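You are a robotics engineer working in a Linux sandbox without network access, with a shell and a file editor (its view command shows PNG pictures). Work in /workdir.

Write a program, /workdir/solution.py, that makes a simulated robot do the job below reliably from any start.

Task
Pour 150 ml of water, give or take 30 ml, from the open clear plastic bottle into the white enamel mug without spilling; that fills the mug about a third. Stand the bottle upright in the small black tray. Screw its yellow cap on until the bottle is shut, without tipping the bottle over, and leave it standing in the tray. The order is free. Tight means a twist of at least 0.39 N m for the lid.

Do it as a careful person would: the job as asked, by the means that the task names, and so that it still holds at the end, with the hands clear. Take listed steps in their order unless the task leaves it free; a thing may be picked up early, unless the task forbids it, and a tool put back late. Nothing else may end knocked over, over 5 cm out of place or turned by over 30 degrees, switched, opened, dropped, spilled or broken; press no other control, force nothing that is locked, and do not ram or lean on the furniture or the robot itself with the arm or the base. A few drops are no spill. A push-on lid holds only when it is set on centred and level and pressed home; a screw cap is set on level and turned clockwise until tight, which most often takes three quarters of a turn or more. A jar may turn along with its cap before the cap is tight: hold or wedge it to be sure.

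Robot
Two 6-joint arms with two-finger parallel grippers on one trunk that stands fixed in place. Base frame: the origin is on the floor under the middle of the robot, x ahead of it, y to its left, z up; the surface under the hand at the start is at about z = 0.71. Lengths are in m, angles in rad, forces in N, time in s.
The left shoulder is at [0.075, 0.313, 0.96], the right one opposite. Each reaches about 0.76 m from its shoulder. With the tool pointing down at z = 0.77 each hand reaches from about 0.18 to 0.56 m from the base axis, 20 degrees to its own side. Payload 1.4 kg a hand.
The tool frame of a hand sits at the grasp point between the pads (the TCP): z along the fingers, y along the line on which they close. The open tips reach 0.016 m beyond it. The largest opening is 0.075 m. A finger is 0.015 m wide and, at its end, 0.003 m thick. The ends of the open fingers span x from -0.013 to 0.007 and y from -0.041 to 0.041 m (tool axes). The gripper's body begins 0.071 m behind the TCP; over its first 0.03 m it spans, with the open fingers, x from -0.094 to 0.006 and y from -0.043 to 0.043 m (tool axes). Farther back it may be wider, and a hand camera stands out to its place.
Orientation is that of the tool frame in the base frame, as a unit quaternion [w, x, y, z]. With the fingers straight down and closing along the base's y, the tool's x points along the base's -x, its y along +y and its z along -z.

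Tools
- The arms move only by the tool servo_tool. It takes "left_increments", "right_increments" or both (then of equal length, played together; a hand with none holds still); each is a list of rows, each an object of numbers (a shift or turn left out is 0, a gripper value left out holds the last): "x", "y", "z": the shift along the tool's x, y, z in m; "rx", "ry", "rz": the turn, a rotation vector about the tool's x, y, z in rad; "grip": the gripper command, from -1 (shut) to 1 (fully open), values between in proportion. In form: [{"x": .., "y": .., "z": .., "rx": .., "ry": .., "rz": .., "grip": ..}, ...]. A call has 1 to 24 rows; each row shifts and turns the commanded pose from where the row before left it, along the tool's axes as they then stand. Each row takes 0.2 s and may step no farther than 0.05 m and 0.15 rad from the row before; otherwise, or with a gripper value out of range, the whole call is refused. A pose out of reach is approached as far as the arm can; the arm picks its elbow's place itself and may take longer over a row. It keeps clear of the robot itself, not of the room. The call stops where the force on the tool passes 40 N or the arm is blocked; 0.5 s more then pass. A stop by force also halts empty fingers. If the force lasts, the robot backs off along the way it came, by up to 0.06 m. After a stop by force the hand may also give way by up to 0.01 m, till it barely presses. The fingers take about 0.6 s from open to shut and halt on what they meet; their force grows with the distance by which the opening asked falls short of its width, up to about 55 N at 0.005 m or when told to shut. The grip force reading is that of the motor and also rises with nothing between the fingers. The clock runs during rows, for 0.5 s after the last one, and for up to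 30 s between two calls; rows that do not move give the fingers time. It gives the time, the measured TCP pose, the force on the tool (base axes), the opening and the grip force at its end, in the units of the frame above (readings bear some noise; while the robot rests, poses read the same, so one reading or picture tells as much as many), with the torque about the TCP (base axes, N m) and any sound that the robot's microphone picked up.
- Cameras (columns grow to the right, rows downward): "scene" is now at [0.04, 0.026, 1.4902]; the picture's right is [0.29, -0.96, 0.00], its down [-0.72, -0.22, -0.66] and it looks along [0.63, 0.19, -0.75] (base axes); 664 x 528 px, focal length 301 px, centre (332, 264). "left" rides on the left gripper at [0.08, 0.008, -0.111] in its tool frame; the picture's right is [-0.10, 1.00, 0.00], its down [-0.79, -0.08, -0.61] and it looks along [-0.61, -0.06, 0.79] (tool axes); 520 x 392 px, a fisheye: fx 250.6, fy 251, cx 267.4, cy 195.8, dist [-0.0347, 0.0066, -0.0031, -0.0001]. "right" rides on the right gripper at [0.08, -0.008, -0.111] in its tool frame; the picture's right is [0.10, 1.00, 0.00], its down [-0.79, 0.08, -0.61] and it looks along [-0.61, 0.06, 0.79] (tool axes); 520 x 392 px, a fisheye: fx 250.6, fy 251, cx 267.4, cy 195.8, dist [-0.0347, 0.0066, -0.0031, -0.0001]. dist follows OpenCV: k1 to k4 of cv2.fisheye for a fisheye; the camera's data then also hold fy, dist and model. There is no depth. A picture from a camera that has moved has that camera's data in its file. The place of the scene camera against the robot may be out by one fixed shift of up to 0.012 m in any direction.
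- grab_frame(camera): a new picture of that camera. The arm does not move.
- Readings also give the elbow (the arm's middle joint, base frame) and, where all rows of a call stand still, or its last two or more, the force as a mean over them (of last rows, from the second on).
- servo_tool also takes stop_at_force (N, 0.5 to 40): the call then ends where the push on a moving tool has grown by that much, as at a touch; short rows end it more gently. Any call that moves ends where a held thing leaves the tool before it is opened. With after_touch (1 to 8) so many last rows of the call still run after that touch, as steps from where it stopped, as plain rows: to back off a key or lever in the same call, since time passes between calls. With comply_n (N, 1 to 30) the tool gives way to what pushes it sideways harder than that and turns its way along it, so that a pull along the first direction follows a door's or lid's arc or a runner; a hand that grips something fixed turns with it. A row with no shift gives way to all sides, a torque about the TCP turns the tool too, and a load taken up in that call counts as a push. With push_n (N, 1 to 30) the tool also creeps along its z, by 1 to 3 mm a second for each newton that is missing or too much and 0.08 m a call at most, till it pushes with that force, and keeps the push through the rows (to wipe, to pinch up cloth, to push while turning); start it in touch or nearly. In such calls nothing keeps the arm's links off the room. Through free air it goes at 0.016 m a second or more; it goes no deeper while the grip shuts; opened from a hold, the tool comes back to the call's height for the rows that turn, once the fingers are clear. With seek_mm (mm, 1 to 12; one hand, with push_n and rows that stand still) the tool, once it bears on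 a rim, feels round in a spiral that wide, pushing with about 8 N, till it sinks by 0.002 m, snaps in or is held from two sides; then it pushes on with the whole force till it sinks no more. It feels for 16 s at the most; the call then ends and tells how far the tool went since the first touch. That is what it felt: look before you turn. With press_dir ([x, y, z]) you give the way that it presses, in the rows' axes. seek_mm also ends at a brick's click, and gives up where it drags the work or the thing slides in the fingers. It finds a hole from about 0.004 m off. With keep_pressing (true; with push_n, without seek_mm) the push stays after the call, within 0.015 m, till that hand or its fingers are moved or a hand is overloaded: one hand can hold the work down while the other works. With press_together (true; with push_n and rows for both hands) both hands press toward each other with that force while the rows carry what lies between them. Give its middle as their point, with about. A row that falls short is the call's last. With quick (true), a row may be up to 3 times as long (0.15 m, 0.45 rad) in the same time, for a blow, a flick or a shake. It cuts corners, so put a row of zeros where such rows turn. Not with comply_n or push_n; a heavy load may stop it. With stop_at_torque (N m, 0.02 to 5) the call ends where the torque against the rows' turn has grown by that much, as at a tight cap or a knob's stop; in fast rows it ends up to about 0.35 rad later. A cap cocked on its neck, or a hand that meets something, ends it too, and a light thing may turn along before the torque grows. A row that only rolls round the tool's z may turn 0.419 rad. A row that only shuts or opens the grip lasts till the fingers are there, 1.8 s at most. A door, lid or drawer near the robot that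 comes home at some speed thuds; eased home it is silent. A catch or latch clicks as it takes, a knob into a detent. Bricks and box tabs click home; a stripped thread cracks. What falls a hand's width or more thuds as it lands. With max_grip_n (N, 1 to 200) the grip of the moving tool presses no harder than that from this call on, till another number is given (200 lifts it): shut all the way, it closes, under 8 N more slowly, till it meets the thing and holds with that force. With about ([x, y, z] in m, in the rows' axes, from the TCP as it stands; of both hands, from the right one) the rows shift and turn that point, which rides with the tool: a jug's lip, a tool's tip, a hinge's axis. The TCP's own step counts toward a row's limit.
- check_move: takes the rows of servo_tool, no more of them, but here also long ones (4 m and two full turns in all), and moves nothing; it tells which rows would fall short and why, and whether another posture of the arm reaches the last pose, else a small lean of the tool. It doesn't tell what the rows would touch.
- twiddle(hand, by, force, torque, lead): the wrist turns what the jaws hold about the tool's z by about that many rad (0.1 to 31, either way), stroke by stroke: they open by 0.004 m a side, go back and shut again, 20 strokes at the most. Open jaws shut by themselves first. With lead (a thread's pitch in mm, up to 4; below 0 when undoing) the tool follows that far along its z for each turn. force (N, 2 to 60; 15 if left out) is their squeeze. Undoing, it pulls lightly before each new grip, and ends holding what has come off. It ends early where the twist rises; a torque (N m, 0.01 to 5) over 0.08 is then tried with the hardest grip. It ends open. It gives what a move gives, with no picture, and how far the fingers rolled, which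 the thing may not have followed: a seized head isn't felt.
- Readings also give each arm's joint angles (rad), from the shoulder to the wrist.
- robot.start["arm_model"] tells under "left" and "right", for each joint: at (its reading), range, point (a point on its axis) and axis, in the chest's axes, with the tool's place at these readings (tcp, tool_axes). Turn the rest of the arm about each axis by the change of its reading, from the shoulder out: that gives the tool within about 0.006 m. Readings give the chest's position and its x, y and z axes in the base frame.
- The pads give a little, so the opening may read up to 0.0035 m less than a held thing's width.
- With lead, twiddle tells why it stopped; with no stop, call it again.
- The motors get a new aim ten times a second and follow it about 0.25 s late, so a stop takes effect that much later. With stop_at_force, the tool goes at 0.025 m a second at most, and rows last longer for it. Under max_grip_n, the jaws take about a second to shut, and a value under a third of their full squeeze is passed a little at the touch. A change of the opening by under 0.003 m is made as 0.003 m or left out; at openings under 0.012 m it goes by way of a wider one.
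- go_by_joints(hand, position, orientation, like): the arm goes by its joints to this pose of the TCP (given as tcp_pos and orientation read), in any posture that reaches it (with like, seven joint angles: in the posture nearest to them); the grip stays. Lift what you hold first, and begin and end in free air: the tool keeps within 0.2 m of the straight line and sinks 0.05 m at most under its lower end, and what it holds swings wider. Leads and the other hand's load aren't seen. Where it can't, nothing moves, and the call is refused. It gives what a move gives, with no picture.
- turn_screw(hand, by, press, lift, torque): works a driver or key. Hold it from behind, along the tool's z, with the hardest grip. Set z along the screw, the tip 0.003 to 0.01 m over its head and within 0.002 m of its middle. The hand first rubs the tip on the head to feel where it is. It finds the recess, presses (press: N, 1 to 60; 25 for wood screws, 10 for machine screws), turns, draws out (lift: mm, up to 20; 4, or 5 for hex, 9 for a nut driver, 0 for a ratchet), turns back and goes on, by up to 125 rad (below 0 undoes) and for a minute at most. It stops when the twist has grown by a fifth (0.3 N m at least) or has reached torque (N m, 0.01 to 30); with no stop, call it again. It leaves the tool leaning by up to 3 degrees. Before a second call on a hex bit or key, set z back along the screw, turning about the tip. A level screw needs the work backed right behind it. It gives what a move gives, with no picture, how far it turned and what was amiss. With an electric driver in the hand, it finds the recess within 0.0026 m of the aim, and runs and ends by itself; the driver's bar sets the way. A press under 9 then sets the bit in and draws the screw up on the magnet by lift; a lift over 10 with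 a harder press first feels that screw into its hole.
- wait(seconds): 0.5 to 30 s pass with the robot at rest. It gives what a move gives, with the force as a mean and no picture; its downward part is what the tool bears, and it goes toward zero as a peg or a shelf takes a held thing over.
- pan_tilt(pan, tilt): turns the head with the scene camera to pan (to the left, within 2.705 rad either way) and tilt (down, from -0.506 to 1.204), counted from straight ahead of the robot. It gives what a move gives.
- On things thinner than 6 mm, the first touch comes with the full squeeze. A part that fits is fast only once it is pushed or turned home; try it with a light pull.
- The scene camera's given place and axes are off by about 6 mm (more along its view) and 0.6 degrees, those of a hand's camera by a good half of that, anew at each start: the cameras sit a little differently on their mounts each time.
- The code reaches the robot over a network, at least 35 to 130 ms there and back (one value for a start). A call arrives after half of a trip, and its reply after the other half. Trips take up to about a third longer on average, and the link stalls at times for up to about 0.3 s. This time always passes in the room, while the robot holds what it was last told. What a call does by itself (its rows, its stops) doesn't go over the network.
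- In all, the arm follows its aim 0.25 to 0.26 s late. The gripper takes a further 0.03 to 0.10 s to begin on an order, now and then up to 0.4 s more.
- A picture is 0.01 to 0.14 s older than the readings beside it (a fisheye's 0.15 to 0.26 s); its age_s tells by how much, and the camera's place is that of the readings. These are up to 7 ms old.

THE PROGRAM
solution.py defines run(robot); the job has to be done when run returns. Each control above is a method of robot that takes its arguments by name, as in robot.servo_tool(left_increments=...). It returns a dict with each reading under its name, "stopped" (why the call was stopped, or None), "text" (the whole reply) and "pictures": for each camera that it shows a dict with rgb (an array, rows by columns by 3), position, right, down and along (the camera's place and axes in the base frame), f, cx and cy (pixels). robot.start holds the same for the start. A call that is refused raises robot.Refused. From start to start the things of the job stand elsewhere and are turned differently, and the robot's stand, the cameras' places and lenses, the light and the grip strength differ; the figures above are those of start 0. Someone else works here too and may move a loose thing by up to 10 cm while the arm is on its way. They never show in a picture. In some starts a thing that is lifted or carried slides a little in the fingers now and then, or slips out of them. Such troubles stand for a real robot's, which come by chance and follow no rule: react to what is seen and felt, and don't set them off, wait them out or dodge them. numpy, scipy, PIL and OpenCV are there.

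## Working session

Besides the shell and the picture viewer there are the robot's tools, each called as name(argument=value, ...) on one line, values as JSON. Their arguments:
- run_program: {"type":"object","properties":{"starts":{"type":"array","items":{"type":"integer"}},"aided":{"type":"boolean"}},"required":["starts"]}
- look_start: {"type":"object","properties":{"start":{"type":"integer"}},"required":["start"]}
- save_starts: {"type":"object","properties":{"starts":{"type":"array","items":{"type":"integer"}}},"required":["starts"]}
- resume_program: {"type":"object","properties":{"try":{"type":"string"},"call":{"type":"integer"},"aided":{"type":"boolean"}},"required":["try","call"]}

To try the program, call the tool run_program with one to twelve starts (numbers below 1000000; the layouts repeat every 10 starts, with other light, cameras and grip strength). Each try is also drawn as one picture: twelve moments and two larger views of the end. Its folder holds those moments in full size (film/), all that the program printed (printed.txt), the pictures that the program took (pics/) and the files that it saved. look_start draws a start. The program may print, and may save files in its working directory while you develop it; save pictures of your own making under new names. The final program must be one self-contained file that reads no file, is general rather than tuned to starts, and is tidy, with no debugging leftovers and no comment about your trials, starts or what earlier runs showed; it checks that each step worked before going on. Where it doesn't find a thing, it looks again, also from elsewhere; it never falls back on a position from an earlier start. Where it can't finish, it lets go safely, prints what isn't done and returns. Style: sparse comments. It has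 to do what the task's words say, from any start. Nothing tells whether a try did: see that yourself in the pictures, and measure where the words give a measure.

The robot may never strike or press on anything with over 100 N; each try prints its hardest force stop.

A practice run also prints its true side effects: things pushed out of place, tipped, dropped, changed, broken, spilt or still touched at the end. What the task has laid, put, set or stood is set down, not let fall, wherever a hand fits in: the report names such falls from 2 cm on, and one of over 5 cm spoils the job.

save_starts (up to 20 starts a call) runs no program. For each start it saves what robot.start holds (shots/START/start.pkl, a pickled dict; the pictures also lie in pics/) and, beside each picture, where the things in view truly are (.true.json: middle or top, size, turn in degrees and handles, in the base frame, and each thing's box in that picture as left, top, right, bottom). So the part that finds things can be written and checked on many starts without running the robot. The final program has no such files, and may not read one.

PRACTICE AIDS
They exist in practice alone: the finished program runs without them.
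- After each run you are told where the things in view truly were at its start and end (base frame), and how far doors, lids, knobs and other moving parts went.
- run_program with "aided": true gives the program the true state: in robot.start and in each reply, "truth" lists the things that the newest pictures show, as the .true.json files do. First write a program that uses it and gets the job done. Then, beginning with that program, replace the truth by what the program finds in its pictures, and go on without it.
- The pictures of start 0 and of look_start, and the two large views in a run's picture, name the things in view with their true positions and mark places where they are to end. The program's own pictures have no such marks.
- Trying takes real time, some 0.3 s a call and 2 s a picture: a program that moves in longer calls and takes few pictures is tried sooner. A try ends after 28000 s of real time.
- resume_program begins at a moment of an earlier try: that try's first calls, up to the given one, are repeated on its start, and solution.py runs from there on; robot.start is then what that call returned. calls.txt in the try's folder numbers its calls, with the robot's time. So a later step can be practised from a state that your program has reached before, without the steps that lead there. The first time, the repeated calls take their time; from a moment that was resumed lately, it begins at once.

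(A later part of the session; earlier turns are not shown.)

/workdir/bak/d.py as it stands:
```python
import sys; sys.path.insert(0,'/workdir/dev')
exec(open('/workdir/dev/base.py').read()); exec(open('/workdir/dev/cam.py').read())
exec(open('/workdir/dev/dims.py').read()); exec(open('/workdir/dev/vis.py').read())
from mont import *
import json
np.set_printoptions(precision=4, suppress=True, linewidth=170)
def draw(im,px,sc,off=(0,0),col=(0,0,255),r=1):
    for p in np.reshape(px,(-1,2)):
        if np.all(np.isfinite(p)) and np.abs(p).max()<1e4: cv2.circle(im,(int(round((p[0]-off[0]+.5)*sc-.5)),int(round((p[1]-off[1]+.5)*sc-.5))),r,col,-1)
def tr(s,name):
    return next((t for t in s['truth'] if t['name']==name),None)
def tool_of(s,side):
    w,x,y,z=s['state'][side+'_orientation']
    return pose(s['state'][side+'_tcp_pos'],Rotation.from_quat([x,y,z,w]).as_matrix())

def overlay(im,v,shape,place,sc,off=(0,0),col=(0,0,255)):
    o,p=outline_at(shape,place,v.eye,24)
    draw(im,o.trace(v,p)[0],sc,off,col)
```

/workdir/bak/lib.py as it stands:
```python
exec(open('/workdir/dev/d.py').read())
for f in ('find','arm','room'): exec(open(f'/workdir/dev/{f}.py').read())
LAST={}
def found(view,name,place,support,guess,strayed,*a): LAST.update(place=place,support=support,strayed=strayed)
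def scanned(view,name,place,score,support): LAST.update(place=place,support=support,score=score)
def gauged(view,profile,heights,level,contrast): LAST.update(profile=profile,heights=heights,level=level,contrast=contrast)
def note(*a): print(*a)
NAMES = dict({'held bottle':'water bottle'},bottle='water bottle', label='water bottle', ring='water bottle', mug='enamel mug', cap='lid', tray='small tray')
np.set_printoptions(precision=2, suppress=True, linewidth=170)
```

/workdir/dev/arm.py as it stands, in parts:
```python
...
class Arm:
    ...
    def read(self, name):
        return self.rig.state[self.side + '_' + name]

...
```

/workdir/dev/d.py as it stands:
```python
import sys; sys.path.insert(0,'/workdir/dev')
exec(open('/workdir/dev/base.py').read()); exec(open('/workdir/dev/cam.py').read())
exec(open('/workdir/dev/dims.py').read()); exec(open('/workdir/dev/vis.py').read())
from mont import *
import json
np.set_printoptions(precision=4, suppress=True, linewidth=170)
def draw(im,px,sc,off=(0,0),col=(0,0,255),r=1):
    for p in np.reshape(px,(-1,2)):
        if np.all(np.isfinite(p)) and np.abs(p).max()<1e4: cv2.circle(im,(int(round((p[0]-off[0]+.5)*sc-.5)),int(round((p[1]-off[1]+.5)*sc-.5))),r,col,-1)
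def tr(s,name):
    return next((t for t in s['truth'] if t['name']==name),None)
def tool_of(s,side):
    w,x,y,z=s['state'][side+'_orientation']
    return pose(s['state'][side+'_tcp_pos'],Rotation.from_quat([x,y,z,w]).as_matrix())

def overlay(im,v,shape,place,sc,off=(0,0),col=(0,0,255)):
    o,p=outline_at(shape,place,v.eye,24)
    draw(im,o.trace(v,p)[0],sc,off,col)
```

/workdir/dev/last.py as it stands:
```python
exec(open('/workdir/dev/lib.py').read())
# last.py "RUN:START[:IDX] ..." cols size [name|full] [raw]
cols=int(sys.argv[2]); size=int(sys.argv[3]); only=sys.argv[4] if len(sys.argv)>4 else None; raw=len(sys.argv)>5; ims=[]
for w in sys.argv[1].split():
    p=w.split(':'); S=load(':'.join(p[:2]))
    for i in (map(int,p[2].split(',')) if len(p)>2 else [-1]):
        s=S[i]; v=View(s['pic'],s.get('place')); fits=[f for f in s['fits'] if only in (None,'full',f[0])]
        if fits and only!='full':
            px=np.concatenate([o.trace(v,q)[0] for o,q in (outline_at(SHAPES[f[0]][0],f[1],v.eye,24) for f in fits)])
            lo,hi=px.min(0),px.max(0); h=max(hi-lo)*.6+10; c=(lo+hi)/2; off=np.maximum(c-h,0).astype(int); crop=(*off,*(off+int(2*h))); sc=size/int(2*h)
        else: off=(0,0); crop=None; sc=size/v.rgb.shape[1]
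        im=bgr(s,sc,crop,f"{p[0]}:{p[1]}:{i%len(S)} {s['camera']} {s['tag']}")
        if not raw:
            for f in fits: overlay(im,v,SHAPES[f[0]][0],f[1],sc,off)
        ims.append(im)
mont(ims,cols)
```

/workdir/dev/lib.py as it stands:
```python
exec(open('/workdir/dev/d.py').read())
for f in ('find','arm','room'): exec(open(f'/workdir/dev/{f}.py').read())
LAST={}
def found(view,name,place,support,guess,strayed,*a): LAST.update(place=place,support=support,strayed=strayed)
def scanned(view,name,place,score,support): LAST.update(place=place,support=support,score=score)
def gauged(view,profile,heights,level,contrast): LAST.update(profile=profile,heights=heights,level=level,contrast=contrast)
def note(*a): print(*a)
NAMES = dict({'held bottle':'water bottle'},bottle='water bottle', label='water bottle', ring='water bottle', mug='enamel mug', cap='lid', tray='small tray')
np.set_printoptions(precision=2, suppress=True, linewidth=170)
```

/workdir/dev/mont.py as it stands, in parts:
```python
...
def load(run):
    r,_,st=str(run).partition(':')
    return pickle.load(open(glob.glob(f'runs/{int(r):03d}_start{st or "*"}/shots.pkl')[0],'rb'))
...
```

```bash
cd /workdir && grep -h "align\|down \|over tray" runs/026_start[1589]/log.txt | cut -c1-150
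```

```text
[20s c8 p1] align left [-10.23  15.24  -1.8 ] [-3.01  1.19]
[24s c11 p2] align left [-8.61  9.88  0.61] [-1.41 -0.23]
[42s c28 p7] align left [-7.24 10.01  0.69] [-1.41 -0.23]
[48s c30 p8] align left [-10.1    6.65   0.7 ] [-1.41 -0.23]
[51s c33 p9] over tray left [523.39  13.03 871.87] err [-0.28  1.04  0.24] W 4.54 lead 29 w 0.0593 ('true', [0.521, 0.007, 0.866], 1)
[53s c34 p9] over tray left [523.45   9.25 838.19] err [-0.21 -2.75  1.57] W 4.59 lead 35 w 0.0593 ('true', [0.522, 0.006, 0.832], 1)
[58s c37 p9] down left [524.44  10.27 825.91] err [-0.01  0.71 -0.09] W -0.33 lead 12 w 0.0593 ('true', [0.523, 0.005, 0.821], 2)
[83s c49 p11] align right [ 6.12  4.87 -4.8 ] [ 0.18 -1.61]
[86s c52 p12] align right [ 7.   6.3 -1.2] [ 1.33 -0.5 ]
[178s c149 p52] align right [ 5.19 -1.49 -1.18] [ 1.33 -0.5 ]
[184s c151 p53] align right [ 3.65  1.54 -1.19] [ 1.33 -0.5 ]
[187s c154 p54] over tray right [521.77  14.84 871.18] err [-1.26 -0.7  -0.43] W 2.60 lead 31 w 0.0593 ('true', [0.517, 0.011, 0.868], 1)
[188s c155 p54] over tray right [522.95  14.72 837.59] err [-0.09 -0.82  0.98] W 2.94 lead 35 w 0.0593 ('true', [0.518, 0.01, 0.835], 1)
[193s c158 p54] down right [523.45  18.01 822.2 ] err [ 0.09  0.69 -1.1 ] W 0.15 lead 4 w 0.0593 ('true', [0.521, 0.011, 0.821], 0)
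[218s c169 p56] align left [-12.76  15.63   1.07] [-1.41 -0.23]
[221s c172 p57] align left [-12.3   15.6    0.81] [-1.41 -0.23]
[253s c196 p63] align left [-11.55  16.82  -4.3 ] [-3.05  2.48]
[256s c199 p64] align left [-14.66  20.76  -6.15] [-4.01  3.53]
[264s c204 p66] align right [ 4.79  4.46 -5.54] [-0.45  1.82]
[267s c207 p67] align right [8.39 4.56 1.16] [ 2.05 -0.49]
[333s c256 p75] align left [-6.09 14.69 -1.93] [-2.28  1.74]
[335s c259 p76] align left [-7.39 15.78 -3.2 ] [-2.56  2.09]
[342s c262 p77] align right [ 3.95  3.83 -7.42] [-1.16  2.4 ]
[345s c265 p78] align right [ 8.09  4.03 -0.83] [1.34 0.03]
[20s c8 p1] align left [20.08  8.14 -3.2 ] [4.73 0.38]
[24s c11 p2] align left [20.1   5.59 -1.31] [ 5.41 -0.34]
[43s c29 p7] align left [15.43  7.04 -1.23] [ 5.41 -0.34]
[51s c34 p9] over tray left [528.68  28.95 875.85] err [-1.21 -1.69 -0.1 ] W 4.13 lead 52 w 0.0588 ('true', [0.527, 0.023, 0.865], 0)
[52s c35 p9] over tray left [529.5   32.66 840.19] err [-0.39  2.02 -0.75] W 4.83 lead 58 w 0.0588 ('true', [0.527, 0.025, 0.83], 0)
[58s c38 p9] down left [530.5   31.47 828.61] err [-0.29 -0.09 -0.56] W -0.06 lead 17 w 0.0588 ('true', [0.529, 0.024, 0.821], 0)
[79s c49 p11] align right [11.62  1.41 -3.9 ] [1.59 5.44]
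[82s c52 p12] align right [15.74  1.16  0.32] [4.05 3.37]
[179s c161 p58] align right [16.02 -2.75  0.42] [4.05 3.37]
[188s c166 p60] over tray right [530.6   34.35 872.24] err [-0.78 -2.03 -0.85] W 2.85 lead 40 w 0.059 ('true', [0.52, 0.031, 0.867], 1)
[190s c167 p60] over tray right [530.62  38.39 840.61] err [-0.76  2.02  2.51] W 3.20 lead 45 w 0.059 ('true', [0.522, 0.032, 0.835], 1)
[194s c170 p60] down right [533.26  37.77 825.29] err [ 0.07  0.07 -0.48] W -0.36 lead 12 w 0.059 ('true', [0.523, 0.034, 0.821], 2)
[218s c181 p62] align right [14.72  3.75  2.83] [4.05 3.37]
[221s c184 p63] align right [12.17  4.59  4.51] [4.05 3.37]
[252s c209 p69] align right [-23.34 -18.96 -20.45] [-5.21 15.58]
[271s c219 p72] align right [-26.26 -15.61 -18.88] [-4.84 14.21]
[273s c222 p73] align right [-17.7  -18.94 -15.16] [-3.62 13.33]
[283s c228 p75] align left [27.09  6.79  0.82] [6.03 0.81]
[286s c231 p76] align left [26.06  7.01  0.15] [6.04 0.65]
[355s c284 p88] align right [ -1.98 -11.08 -11.83] [-0.29  8.  ]
[358s c287 p89] align right [ -2.6   -6.86 -12.67] [0.05 6.92]
[368s c293 p91] align left [25.94  6.34 -2.91] [ 5.08 -0.1 ]
[371s c296 p92] align left [26.19  6.39 -0.57] [5.73 0.26]
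[450s c363 p103] align right [  3.38  -4.68 -10.23] [0.46 7.31]
[453s c366 p104] align right [  3.28  -4.08 -11.26] [0.48 7.55]
[460s c370 p105] align left [25.94  8.44 -4.75] [ 4.59 -0.28]
[463s c373 p106] align left [27.01  8.21 -2.03] [5.67 0.41]
[20s c8 p1] align left [0.49 3.98 5.21] [-1.23  3.07]
[23s c11 p2] align left [0.75 3.04 5.86] [-0.83  2.76]
[41s c28 p7] align left [-4.82  2.19  5.93] [-0.83  2.76]
[47s c30 p8] align left [-4.04  1.16  5.97] [-0.83  2.76]
[50s c33 p9] over tray left [551.27 -87.23 873.84] err [-0.74  0.74  1.9 ] W 3.93 lead 27 w 0.0603 ('true', [0.547, -0.087, 0.865], 1)
[51s c34 p9] over tray left [551.97 -89.02 837.66] err [-0.04 -1.05  0.72] W 3.96 lead 33 w 0.0603 ('true', [0.549, -0.086, 0.829], 1)
[56s c37 p9] down left [555.08 -88.22 828.05] err [-0.09  0.6  -1.01] W 0.23 lead 9 w 0.0603 ('true', [0.552, -0.088, 0.821], 1)
[76s c47 p11] align right [ 15.29   2.04 -11.67] [-0.54  0.7 ]
[79s c50 p12] align right [22.03  0.44 -1.85] [ 3.03 -2.6 ]
[164s c143 p50] align right [14.43  1.31 -1.76] [ 3.03 -2.6 ]
[169s c145 p51] align right [15.32  4.16 -1.79] [ 3.03 -2.6 ]
[172s c148 p52] over tray right [554.29 -82.63 870.22] err [-0.02  0.44  1.32] W 3.16 lead 34 w 0.0588 ('true', [0.546, -0.086, 0.867], 1)
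[174s c149 p52] over tray right [553.22 -82.51 834.29] err [-1.09  0.55  0.39] W 3.04 lead 41 w 0.0588 ('true', [0.545, -0.085, 0.831], 1)
[178s c152 p52] down right [554.66 -80.39 822.45] err [-0.29  0.69 -0.5 ] W -0.31 lead 13 w 0.0588 ('true', [0.547, -0.084, 0.821], 1)
[202s c163 p54] align left [2.68 4.46 5.96] [-0.83  2.76]
[204s c166 p55] align left [3.15 6.21 6.39] [-0.83  2.76]
[238s c191 p61] align left [ 7.53  0.66 -0.18] [-1.3   4.39]
[240s c194 p62] align left [ 6.78 -0.81 -0.47] [-1.21  4.29]
[251s c200 p64] align right [21.99  3.23 -8.5 ] [ 2.4  -2.98]
[254s c203 p65] align right [23.99  2.7  -0.86] [ 3.73 -3.18]
[20s c8 p1] align left [35.8   4.15 -4.5 ] [ 4.45 -0.22]
[40s c16 p3] align left [36.16  4.15 -4.34] [ 4.55 -0.24]
[43s c19 p4] align left [36.96  1.49 -1.19] [ 5.63 -1.37]
[61s c36 p9] align left [27.69  3.62 -1.15] [ 5.63 -1.37]
[67s c38 p10] align left [25.04  0.01 -1.18] [ 5.63 -1.37]
[70s c41 p11] over tray left [510.63  -5.21 872.42] err [-0.47  0.78 -0.23] W 4.47 lead 52 w 0.0589 ('true', [0.497, -0.004, 0.866], 1)
[71s c42 p11] over tray left [510.96  -5.75 837.4 ] err [-0.14  0.25 -0.26] W 4.58 lead 59 w 0.0589 ('true', [0.497, -0.004, 0.831], 1)
[76s c45 p11] down left [511.34  -9.19 824.89] err [-0.82 -1.06 -0.89] W 0.09 lead 18 w 0.0589 ('true', [0.5, -0.006, 0.821], 2)
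[98s c56 p13] align right [27.51  0.45 -4.18] [ 0.57 -3.37]
[101s c59 p14] align right [28.12  1.41  4.71] [ 2.47 -5.34]
[207s c181 p65] align right [15.42 -8.67  4.73] [ 2.47 -5.34]
[216s c186 p67] over tray right [519.23  -1.67 870.47] err [-1.39  0.49 -2.23] W 2.70 lead 38 w 0.0576 ('true', [0.49, 0.011, 0.87], 3)
[217s c187 p67] over tray right [519.63  -2.65 837.87] err [-0.99 -0.5   0.17] W 3.19 lead 34 w 0.0576 ('true', [0.49, 0.01, 0.838], 3)
[221s c190 p67] down right [517.13  -2.79 820.13] err [-1.51 -0.04 -0.56] W 0.14 lead 5 w 0.0576 ('true', [0.489, 0.009, 0.822], 3)
[243s c201 p69] align left [31.55  0.84  1.9 ] [ 5.63 -1.37]
[246s c204 p70] align left [31.79  2.29  3.01] [ 5.63 -1.37]
[279s c228 p76] align left [ 22.49  12.97 -10.46] [2.31 2.79]
[281s c231 p77] align left [28.86  5.55 -6.81] [3.69 1.08]
[291s c237 p79] align right [23.88 -3.27 -6.78] [-1.14 -2.37]
[294s c240 p80] align right [24.06 -0.88  0.36] [ 0.32 -3.42]
[398s c319 p93] align left [24.63 11.01 -8.13] [2.96 1.92]
[400s c322 p94] align left [23.93 11.73 -8.39] [2.68 2.4 ]
[408s c326 p95] align right [ 21.96  -2.01 -11.47] [-2.19 -1.44]
[411s c329 p96] align right [23.84 -0.63 -0.24] [ 0.41 -3.59]
```

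```bash
cd /workdir && python3 dev/last.py "026:1:71,72,73 026:5:99,100,101 026:9:88,89" 4 330 cap; grep -h "cap \[" runs/026_start8/log.txt | tail -12 | cut -c1-150
```

```text
[220s c184 p59]   cap [661.22  46.51 731.08] moved [-1.13  0.18  2.34] sup [0.9  0.83 0.62] stray 0.2
[241s c196 p63]   cap [456.3  -50.07 969.22] moved [-0.18 -0.06 -0.06] sup [0.91 0.98 0.57] stray 0.0
[263s c211 p67]   cap [560.66 -82.45 962.36] moved [-0.16  0.06  0.05] sup [0.83 0.96 0.55] stray 0.1
[266s c215 p68]   cap [565.04 -81.45 931.24] moved [-0.09  0.04  0.06] sup [0.81 0.83 0.57] stray 0.0
[270s c219 p69]   cap [564.26 -82.41 925.12] moved [ 0.34 -0.23 -0.16] sup [0.64 0.63 0.69] stray 0.2
[278s c226 p70]   cap [564.47 -84.34 925.24] moved [ 0.62 -1.57  0.33] sup [0.4  0.49 0.65] stray 0.3
[281s c230 p71]   cap [564.36 -83.1  924.83] moved [-0.11  1.24 -0.4 ] sup [0.68 0.61 0.81] stray 0.3
[294s c245 p72]   cap [566.22 -85.23 924.16] moved [ 2.28 -1.62  5.1 ] sup [0.37 0.45 0.63] stray 3.4
[306s c257 p73]   cap [565.58 -86.06 917.6 ] moved [ 1.01 -1.55  0.17] sup [0.1  0.08 0.  ] stray 0.3
[318s c269 p74]   cap [564.51 -84.76 914.61] moved [-0.06 -0.23  0.  ] sup [0.08 0.   0.  ] stray 0.0
[331s c283 p75]   cap [564.96 -84.   915.41] moved [ 0.21  0.81 -0.  ] sup [0.06 0.   0.  ] stray 0.1
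[343s c295 p76]   cap [564.19 -84.93 915.2 ] moved [-0.23 -0.83  0.  ] sup [0.04 0.   0.  ] stray 0.1
```

View /workdir/dev/m0.png

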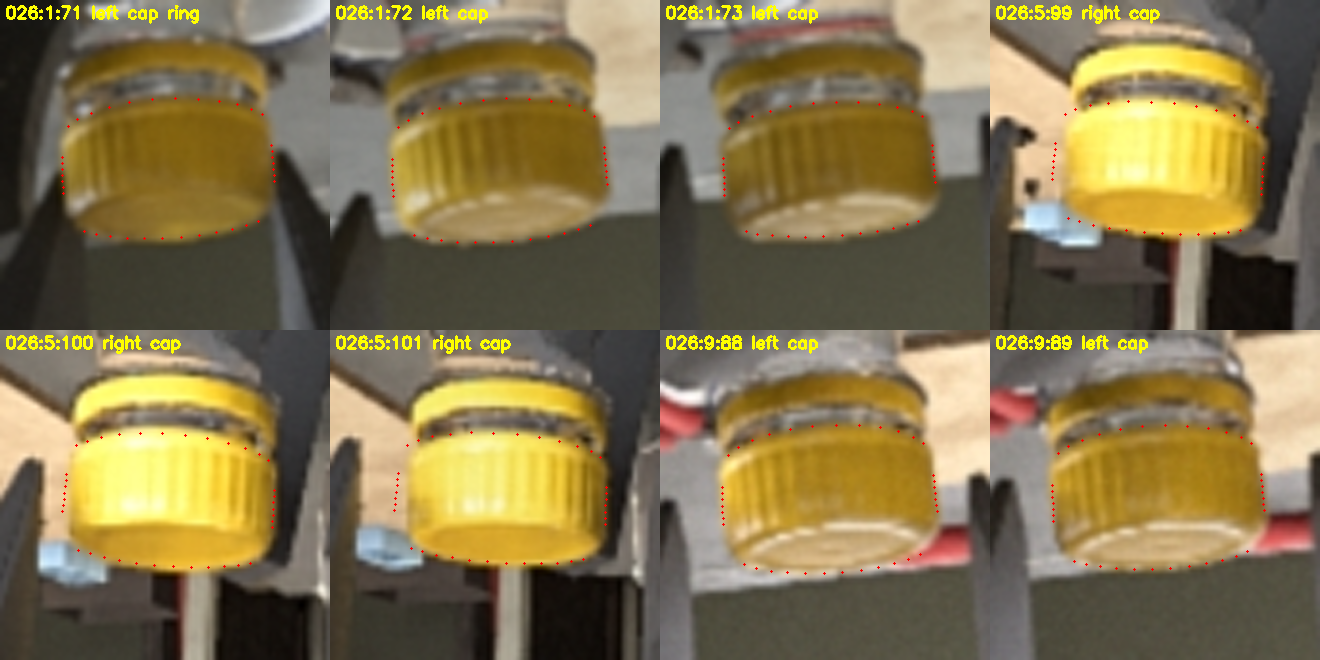

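```bash
cd /workdir && grep -A75 "screwing" runs/026_start8/log.txt | tail -62 | cut -c1-140; python3 - <<'EOF'
exec(open('/workdir/dev/lib.py').read())
for r in ('026:8','026:1','026:9'):
    S=load(r)
    for i,s in list(enumerate(S))[-14:]:
        T={t['name']:t for t in s['truth'] or []}
        print(r,i,s['camera'],s['tag'],[(n,T[n]['centre'],T[n]['yaw'],T[n]['tilt']) for n in ('lid','water bottle') if n in T])
EOF
```

```text
[251s c200 p64] mount right [-0.72  0.04  1.8 ] [0.5 1.  1.  1. ]
[251s c200 p64]   bottle [553.48 -82.73 846.06] moved [-8.04  0.61  2.56] sup [0.56 0.83 0.99 0.92] stray 0.2
[251s c200 p64] align right [21.99  3.23 -8.5 ] [ 2.4  -2.98]
[254s c203 p65]   bottle [561.31 -81.93 842.8 ] moved [-0.21  1.41 -0.7 ] sup [0.52 0.83 0.81 0.73] stray 0.1
[254s c203 p65] align right [23.99  2.7  -0.86] [ 3.73 -3.18]
[258s c207 p66]   label [561.28 -82.85 804.47] moved [-0.24  0.5   0.97] sup [0.75 0.88 0.54] stray 0.1
[260s c208 p66] gripped right [564.36 -82.77 818.84] err [-0.82 -1.02 -2.66] W 0.22 lead 16 w 0.0607 ('true', [0.548, -0.085, 0.82], 0)
[263s c211 p67]   cap [560.66 -82.45 962.36] moved [-0.16  0.06  0.05] sup [0.83 0.96 0.55] stray 0.1
[263s c211 p67]     cap in hand [-1.42 -0.44  2.32] [-0.3  -0.26 -0.  ]
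[263s c211 p67]   ring [565.91 -82.06 910.75] moved [ 4.39  1.28 -1.45] sup [0.98] stray 0.5
[263s c211 p67] seat [4.87 1.99] h 244.3 z 972.6 ('true', array([1.59, 1.57]), 244, 0, 0)
[266s c215 p68]   cap [565.04 -81.45 931.24] moved [-0.09  0.04  0.06] sup [0.81 0.83 0.57] stray 0.0
[266s c215 p68]     cap in hand [-1.53 -0.43  2.38] [-0.34 -0.09 -0.  ]
[266s c215 p68]   ring [566.06 -82.11 912.48] moved [ 0.14 -0.05  1.73] sup [0.95] stray 0.2
[266s c215 p68] seat [ 1.24 -0.33] h 211.5 z 941.5 ('true', array([-0.95, -0.31]), 212, 1, 0)
[270s c219 p69]   cap [564.26 -82.41 925.12] moved [ 0.34 -0.23 -0.16] sup [0.64 0.63 0.69] stray 0.2
[270s c219 p69]     cap in hand [-1.06 -0.41  2.22] [-0.46 -0.69 -0.01]
[270s c219 p69]   ring [566.11 -83.93 911.79] moved [ 0.2  -1.86  1.03] sup [0.92] stray 0.2
[270s c219 p69] seat [ 2.26 -0.89] h 206.0 z 935.5 ('true', array([0., 0.]), 206, 0, 0)
[270s c219 p69] screw 20 T 0.11 ex -0.09 hold -0.07 w 0.0307 z 935.5
[271s c220 p69] screw 30 T 0.1 ex -0.10 hold -0.06 w 0.0307 z 935.8
[272s c221 p69] screw 40 T 0.14 ex -0.06 hold -0.08 w 0.0307 z 935.3
[278s c226 p70]   cap [564.47 -84.34 925.24] moved [ 0.62 -1.57  0.33] sup [0.4  0.49 0.65] stray 0.3
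[281s c230 p71]   cap [564.36 -83.1  924.83] moved [-0.11  1.24 -0.4 ] sup [0.68 0.61 0.81] stray 0.3
[284s c233 p71] cap gripped left [558.34 -81.54 929.86] err [-0.73 -0.54 -5.35] W -0.27 lead 5 w 0.0303 ('true', [0.549, -0.085, 0.821], 0)
[285s c235 p71] screw 50 T 0.14 ex 0.03 hold 0.06 w 0.0303 z 929.5
[286s c236 p71] screw 60 T 0.17 ex 0.05 hold 0.01 w 0.0303 z 930.0
[287s c237 p71] screw 70 T 0.14 ex 0.00 hold -0.04 w 0.0303 z 929.2
[288s c238 p71] screw 80 T 0.12 ex -0.02 hold -0.11 w 0.0303 z 929.4
[294s c245 p72]   cap [566.22 -85.23 924.16] moved [ 2.28 -1.62  5.1 ] sup [0.37 0.45 0.63] stray 3.4
[296s c246 p72] cap gripped left [558.98 -81.53 928.07] err [ 0.39  0.   -1.33] W -0.37 lead 7 w 0.0307 ('true', [0.549, -0.085, 0.821], 0)
[298s c248 p72] screw 90 T 0.08 ex -0.06 hold -0.05 w 0.0307 z 927.7
[298s c249 p72] screw 100 T 0.12 ex -0.01 hold -0.04 w 0.0307 z 928.2
[299s c250 p72] screw 110 T 0.1 ex -0.02 hold -0.04 w 0.0307 z 928.0
[300s c251 p72] screw 120 T 0.16 ex 0.04 hold -0.03 w 0.0307 z 927.7
[306s c257 p73]   cap [565.58 -86.06 917.6 ] moved [ 1.01 -1.55  0.17] sup [0.1  0.08 0.  ] stray 0.3
[307s c258 p73] cap gripped left [559.17 -82.11 925.01] err [ 0.01  0.28 -2.73] W -0.30 lead 9 w 0.0307 ('true', [0.55, -0.085, 0.821], 0)
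[309s c260 p73] screw 130 T 0.16 ex 0.04 hold -0.02 w 0.0307 z 925.1
[310s c261 p73] screw 140 T 0.13 ex 0.00 hold -0.04 w 0.0307 z 925.1
[311s c262 p73] screw 150 T 0.1 ex -0.03 hold -0.08 w 0.0307 z 925.1
[312s c263 p73] screw 160 T 0.12 ex -0.01 hold 0.02 w 0.0307 z 924.9
[318s c269 p74]   cap [564.51 -84.76 914.61] moved [-0.06 -0.23  0.  ] sup [0.08 0.   0.  ] stray 0.0
[319s c270 p74] cap gripped left [558.87 -82.32 925.01] err [-0.2   0.07  0.14] W 0.12 lead 11 w 0.0307 ('true', [0.55, -0.085, 0.821], 0)
[321s c272 p74] screw 170 T 0.15 ex 0.03 hold -0.04 w 0.0307 z 925.4
[322s c273 p74] screw 180 T 0.18 ex 0.05 hold -0.01 w 0.0307 z 925.4
[323s c274 p74] screw 191 T 0.14 ex 0.01 hold -0.07 w 0.0307 z 924.7
[324s c275 p74] screw 201 T 0.08 ex -0.06 hold -0.09 w 0.0307 z 925.7
[331s c283 p75]   cap [564.96 -84.   915.41] moved [ 0.21  0.81 -0.  ] sup [0.06 0.   0.  ] stray 0.1
[333s c284 p75] cap gripped left [559.22 -81.3  924.99] err [-0.03  1.38 -0.67] W 0.03 lead 9 w 0.0307 ('true', [0.55, -0.085, 0.821], 0)
[334s c286 p75] screw 211 T 0.17 ex 0.04 hold 0.02 w 0.0307 z 925.5
[336s c287 p75] screw 221 T 0.09 ex -0.05 hold -0.01 w 0.0307 z 925.6
[336s c288 p75] screw 231 T 0.15 ex 0.02 hold -0.07 w 0.0307 z 925.6
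[338s c289 p75] screw 241 T 0.14 ex 0.01 hold -0.09 w 0.0307 z 925.5
[343s c295 p76]   cap [564.19 -84.93 915.2 ] moved [-0.23 -0.83  0.  ] sup [0.04 0.   0.  ] stray 0.1
[345s c296 p76] cap gripped left [558.47 -81.9  926.32] err [-0.47 -0.04  0.87] W -0.12 lead 10 w 0.0303 ('true', [0.55, -0.085, 0.821], 0)
[346s c298 p76] screw 251 T 0.22 ex 0.08 hold -0.12 w 0.0303 z 926.1
[347s c299 p76] screw 261 T 0.49 ex 0.35 hold -0.34 w 0.0303 z 926.2
[348s c300 p76] screw 264 T 0.55 ex 0.41 hold -0.4 w 0.0303 z 926.1
[349s c301 p76] screw 268 T 0.67 ex 0.53 hold -0.51 w 0.0303 z 926.2
[370s c314 p77]   scan tray [552.65 -84.51] score 0.23 [1.   0.83 0.35 0.15] err [7.65 3.49]
[370s c314 p77]   scan capped bottle [563.52 -84.64] score 0.78 [1.   1.   1.   0.57 0.79 1.  ] err [13.52  1.36]
[370s c314 p77]   scan mug [730.36 -78.28] score 0.33 [0.57 0.52 0.44] err [10.36 16.72]
026:8 64 right bottle  [('lid', [0.44, -0.053, 0.971], -84.0, 1), ('water bottle', [0.548, -0.085, 0.82], -156.0, 0)]
026:8 65 right bottle  [('lid', [0.44, -0.053, 0.971], -84.0, 1), ('water bottle', [0.548, -0.085, 0.82], -156.0, 0)]
026:8 66 right label  [('lid', [0.44, -0.053, 0.971], -84.0, 1), ('water bottle', [0.548, -0.085, 0.82], -156.0, 0)]
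026:8 67 left cap ring  [('lid', [0.546, -0.086, 0.964], -84.0, 0), ('water bottle', [0.548, -0.085, 0.82], -156.0, 0)]
026:8 68 left cap ring  [('lid', [0.55, -0.085, 0.932], -84.0, 1), ('water bottle', [0.549, -0.085, 0.82], -156.0, 0)]
026:8 69 left cap ring  [('lid', [0.549, -0.085, 0.927], -104.0, 0), ('water bottle', [0.549, -0.085, 0.821], -156.0, 0)]
026:8 70 left cap  [('lid', [0.549, -0.085, 0.927], -124.0, 0), ('water bottle', [0.549, -0.085, 0.821], -156.0, 0)]
026:8 71 left cap  [('lid', [0.549, -0.085, 0.927], -124.0, 0), ('water bottle', [0.549, -0.085, 0.821], -156.0, 0)]
026:8 72 left cap  [('lid', [0.549, -0.085, 0.926], -163.0, 0), ('water bottle', [0.549, -0.085, 0.821], -156.0, 0)]
026:8 73 left cap  [('lid', [0.55, -0.085, 0.926], 158.0, 0), ('water bottle', [0.55, -0.085, 0.821], -156.0, 0)]
026:8 74 left cap  [('lid', [0.55, -0.086, 0.925], 118.0, 0), ('water bottle', [0.55, -0.085, 0.821], -156.0, 0)]
026:8 75 left cap  [('lid', [0.55, -0.086, 0.925], 79.0, 0), ('water bottle', [0.55, -0.086, 0.821], -156.0, 0)]
026:8 76 left cap  [('lid', [0.55, -0.086, 0.924], 38.0, 0), ('water bottle', [0.55, -0.085, 0.821], -156.0, 0)]
026:8 77 scene tray capped bottle mug  [('lid', [0.55, -0.086, 0.924], 15.0, 0), ('water bottle', [0.55, -0.086, 0.82], -157.0, 0)]
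026:1 75 left capped bottle  [('lid', [0.52, 0.01, 0.926], -129.0, 0), ('water bottle', [0.52, 0.01, 0.82], -125.0, 0)]
026:1 76 left capped bottle  [('lid', [0.52, 0.01, 0.926], -129.0, 0), ('water bottle', [0.52, 0.01, 0.82], -125.0, 0)]
026:1 77 right capped bottle  [('lid', [0.52, 0.01, 0.926], -129.0, 0), ('water bottle', [0.52, 0.01, 0.82], -125.0, 0)]
026:1 78 right capped bottle  [('lid', [0.52, 0.01, 0.926], -129.0, 0), ('water bottle', [0.52, 0.01, 0.82], -125.0, 0)]
026:1 79 right label  [('lid', [0.52, 0.01, 0.926], -129.0, 0), ('water bottle', [0.52, 0.01, 0.82], -125.0, 0)]
026:1 80 left capped ring  [('lid', [0.519, 0.01, 0.927], -129.0, 0), ('water bottle', [0.519, 0.01, 0.821], -125.0, 0)]
026:1 81 left cap  [('lid', [0.519, 0.011, 0.927], -129.0, 0), ('water bottle', [0.519, 0.01, 0.821], -125.0, 0)]
026:1 82 left cap  [('lid', [0.519, 0.011, 0.927], -129.0, 0), ('water bottle', [0.519, 0.01, 0.821], -125.0, 0)]
026:1 83 left cap  [('lid', [0.521, 0.011, 0.926], 170.0, 0), ('water bottle', [0.52, 0.011, 0.821], -126.0, 0)]
026:1 84 left cap  [('lid', [0.521, 0.011, 0.926], 170.0, 0), ('water bottle', [0.52, 0.011, 0.821], -126.0, 0)]
026:1 85 left cap  [('lid', [0.521, 0.012, 0.925], 110.0, 0), ('water bottle', [0.52, 0.011, 0.821], -125.0, 0)]
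026:1 86 left cap  [('lid', [0.521, 0.012, 0.925], 50.0, 0), ('water bottle', [0.52, 0.012, 0.821], -126.0, 0)]
026:1 87 left cap  [('lid', [0.521, 0.012, 0.925], 50.0, 0), ('water bottle', [0.52, 0.012, 0.821], -126.0, 0)]
026:1 88 scene tray capped bottle mug  [('lid', [0.52, 0.012, 0.924], 13.0, 0), ('water bottle', [0.52, 0.012, 0.82], -126.0, 0)]
026:9 94 left capped bottle  [('lid', [0.471, 0.007, 0.926], 166.0, 0), ('water bottle', [0.471, 0.007, 0.82], 42.0, 0)]
026:9 95 right capped bottle  [('lid', [0.471, 0.007, 0.926], 166.0, 0), ('water bottle', [0.471, 0.007, 0.82], 42.0, 0)]
026:9 96 right capped bottle  [('lid', [0.471, 0.007, 0.926], 166.0, 0), ('water bottle', [0.471, 0.007, 0.82], 42.0, 0)]
026:9 97 right label  [('lid', [0.471, 0.007, 0.926], 166.0, 0), ('water bottle', [0.471, 0.007, 0.82], 42.0, 0)]
026:9 98 right label  [('lid', [0.471, 0.007, 0.926], 166.0, 0), ('water bottle', [0.471, 0.007, 0.82], 42.0, 0)]
026:9 99 left capped ring  [('lid', [0.471, 0.007, 0.926], 166.0, 0), ('water bottle', [0.471, 0.007, 0.82], 42.0, 0)]
026:9 100 left cap  [('lid', [0.471, 0.007, 0.926], 166.0, 0), ('water bottle', [0.471, 0.007, 0.82], 42.0, 0)]
026:9 101 left cap  [('lid', [0.471, 0.007, 0.926], 166.0, 0), ('water bottle', [0.471, 0.007, 0.82], 42.0, 0)]
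026:9 102 left cap  [('lid', [0.471, 0.009, 0.925], 106.0, 1), ('water bottle', [0.47, 0.008, 0.821], 43.0, 1)]
026:9 103 left cap  [('lid', [0.471, 0.009, 0.925], 106.0, 1), ('water bottle', [0.47, 0.008, 0.821], 43.0, 1)]
026:9 104 left cap  [('lid', [0.473, 0.008, 0.925], 44.0, 1), ('water bottle', [0.471, 0.007, 0.821], 42.0, 1)]
026:9 105 left cap  [('lid', [0.473, 0.008, 0.925], 44.0, 1), ('water bottle', [0.471, 0.007, 0.821], 42.0, 1)]
026:9 106 scene tray capped bottle mug  [('lid', [0.471, 0.003, 0.924], 15.0, 0), ('water bottle', [0.471, 0.003, 0.82], 42.0, 0)]
026:9 107 scene tray  [('lid', [0.471, 0.003, 0.924], 15.0, 0), ('water bottle', [0.471, 0.003, 0.82], 42.0, 0)]
```

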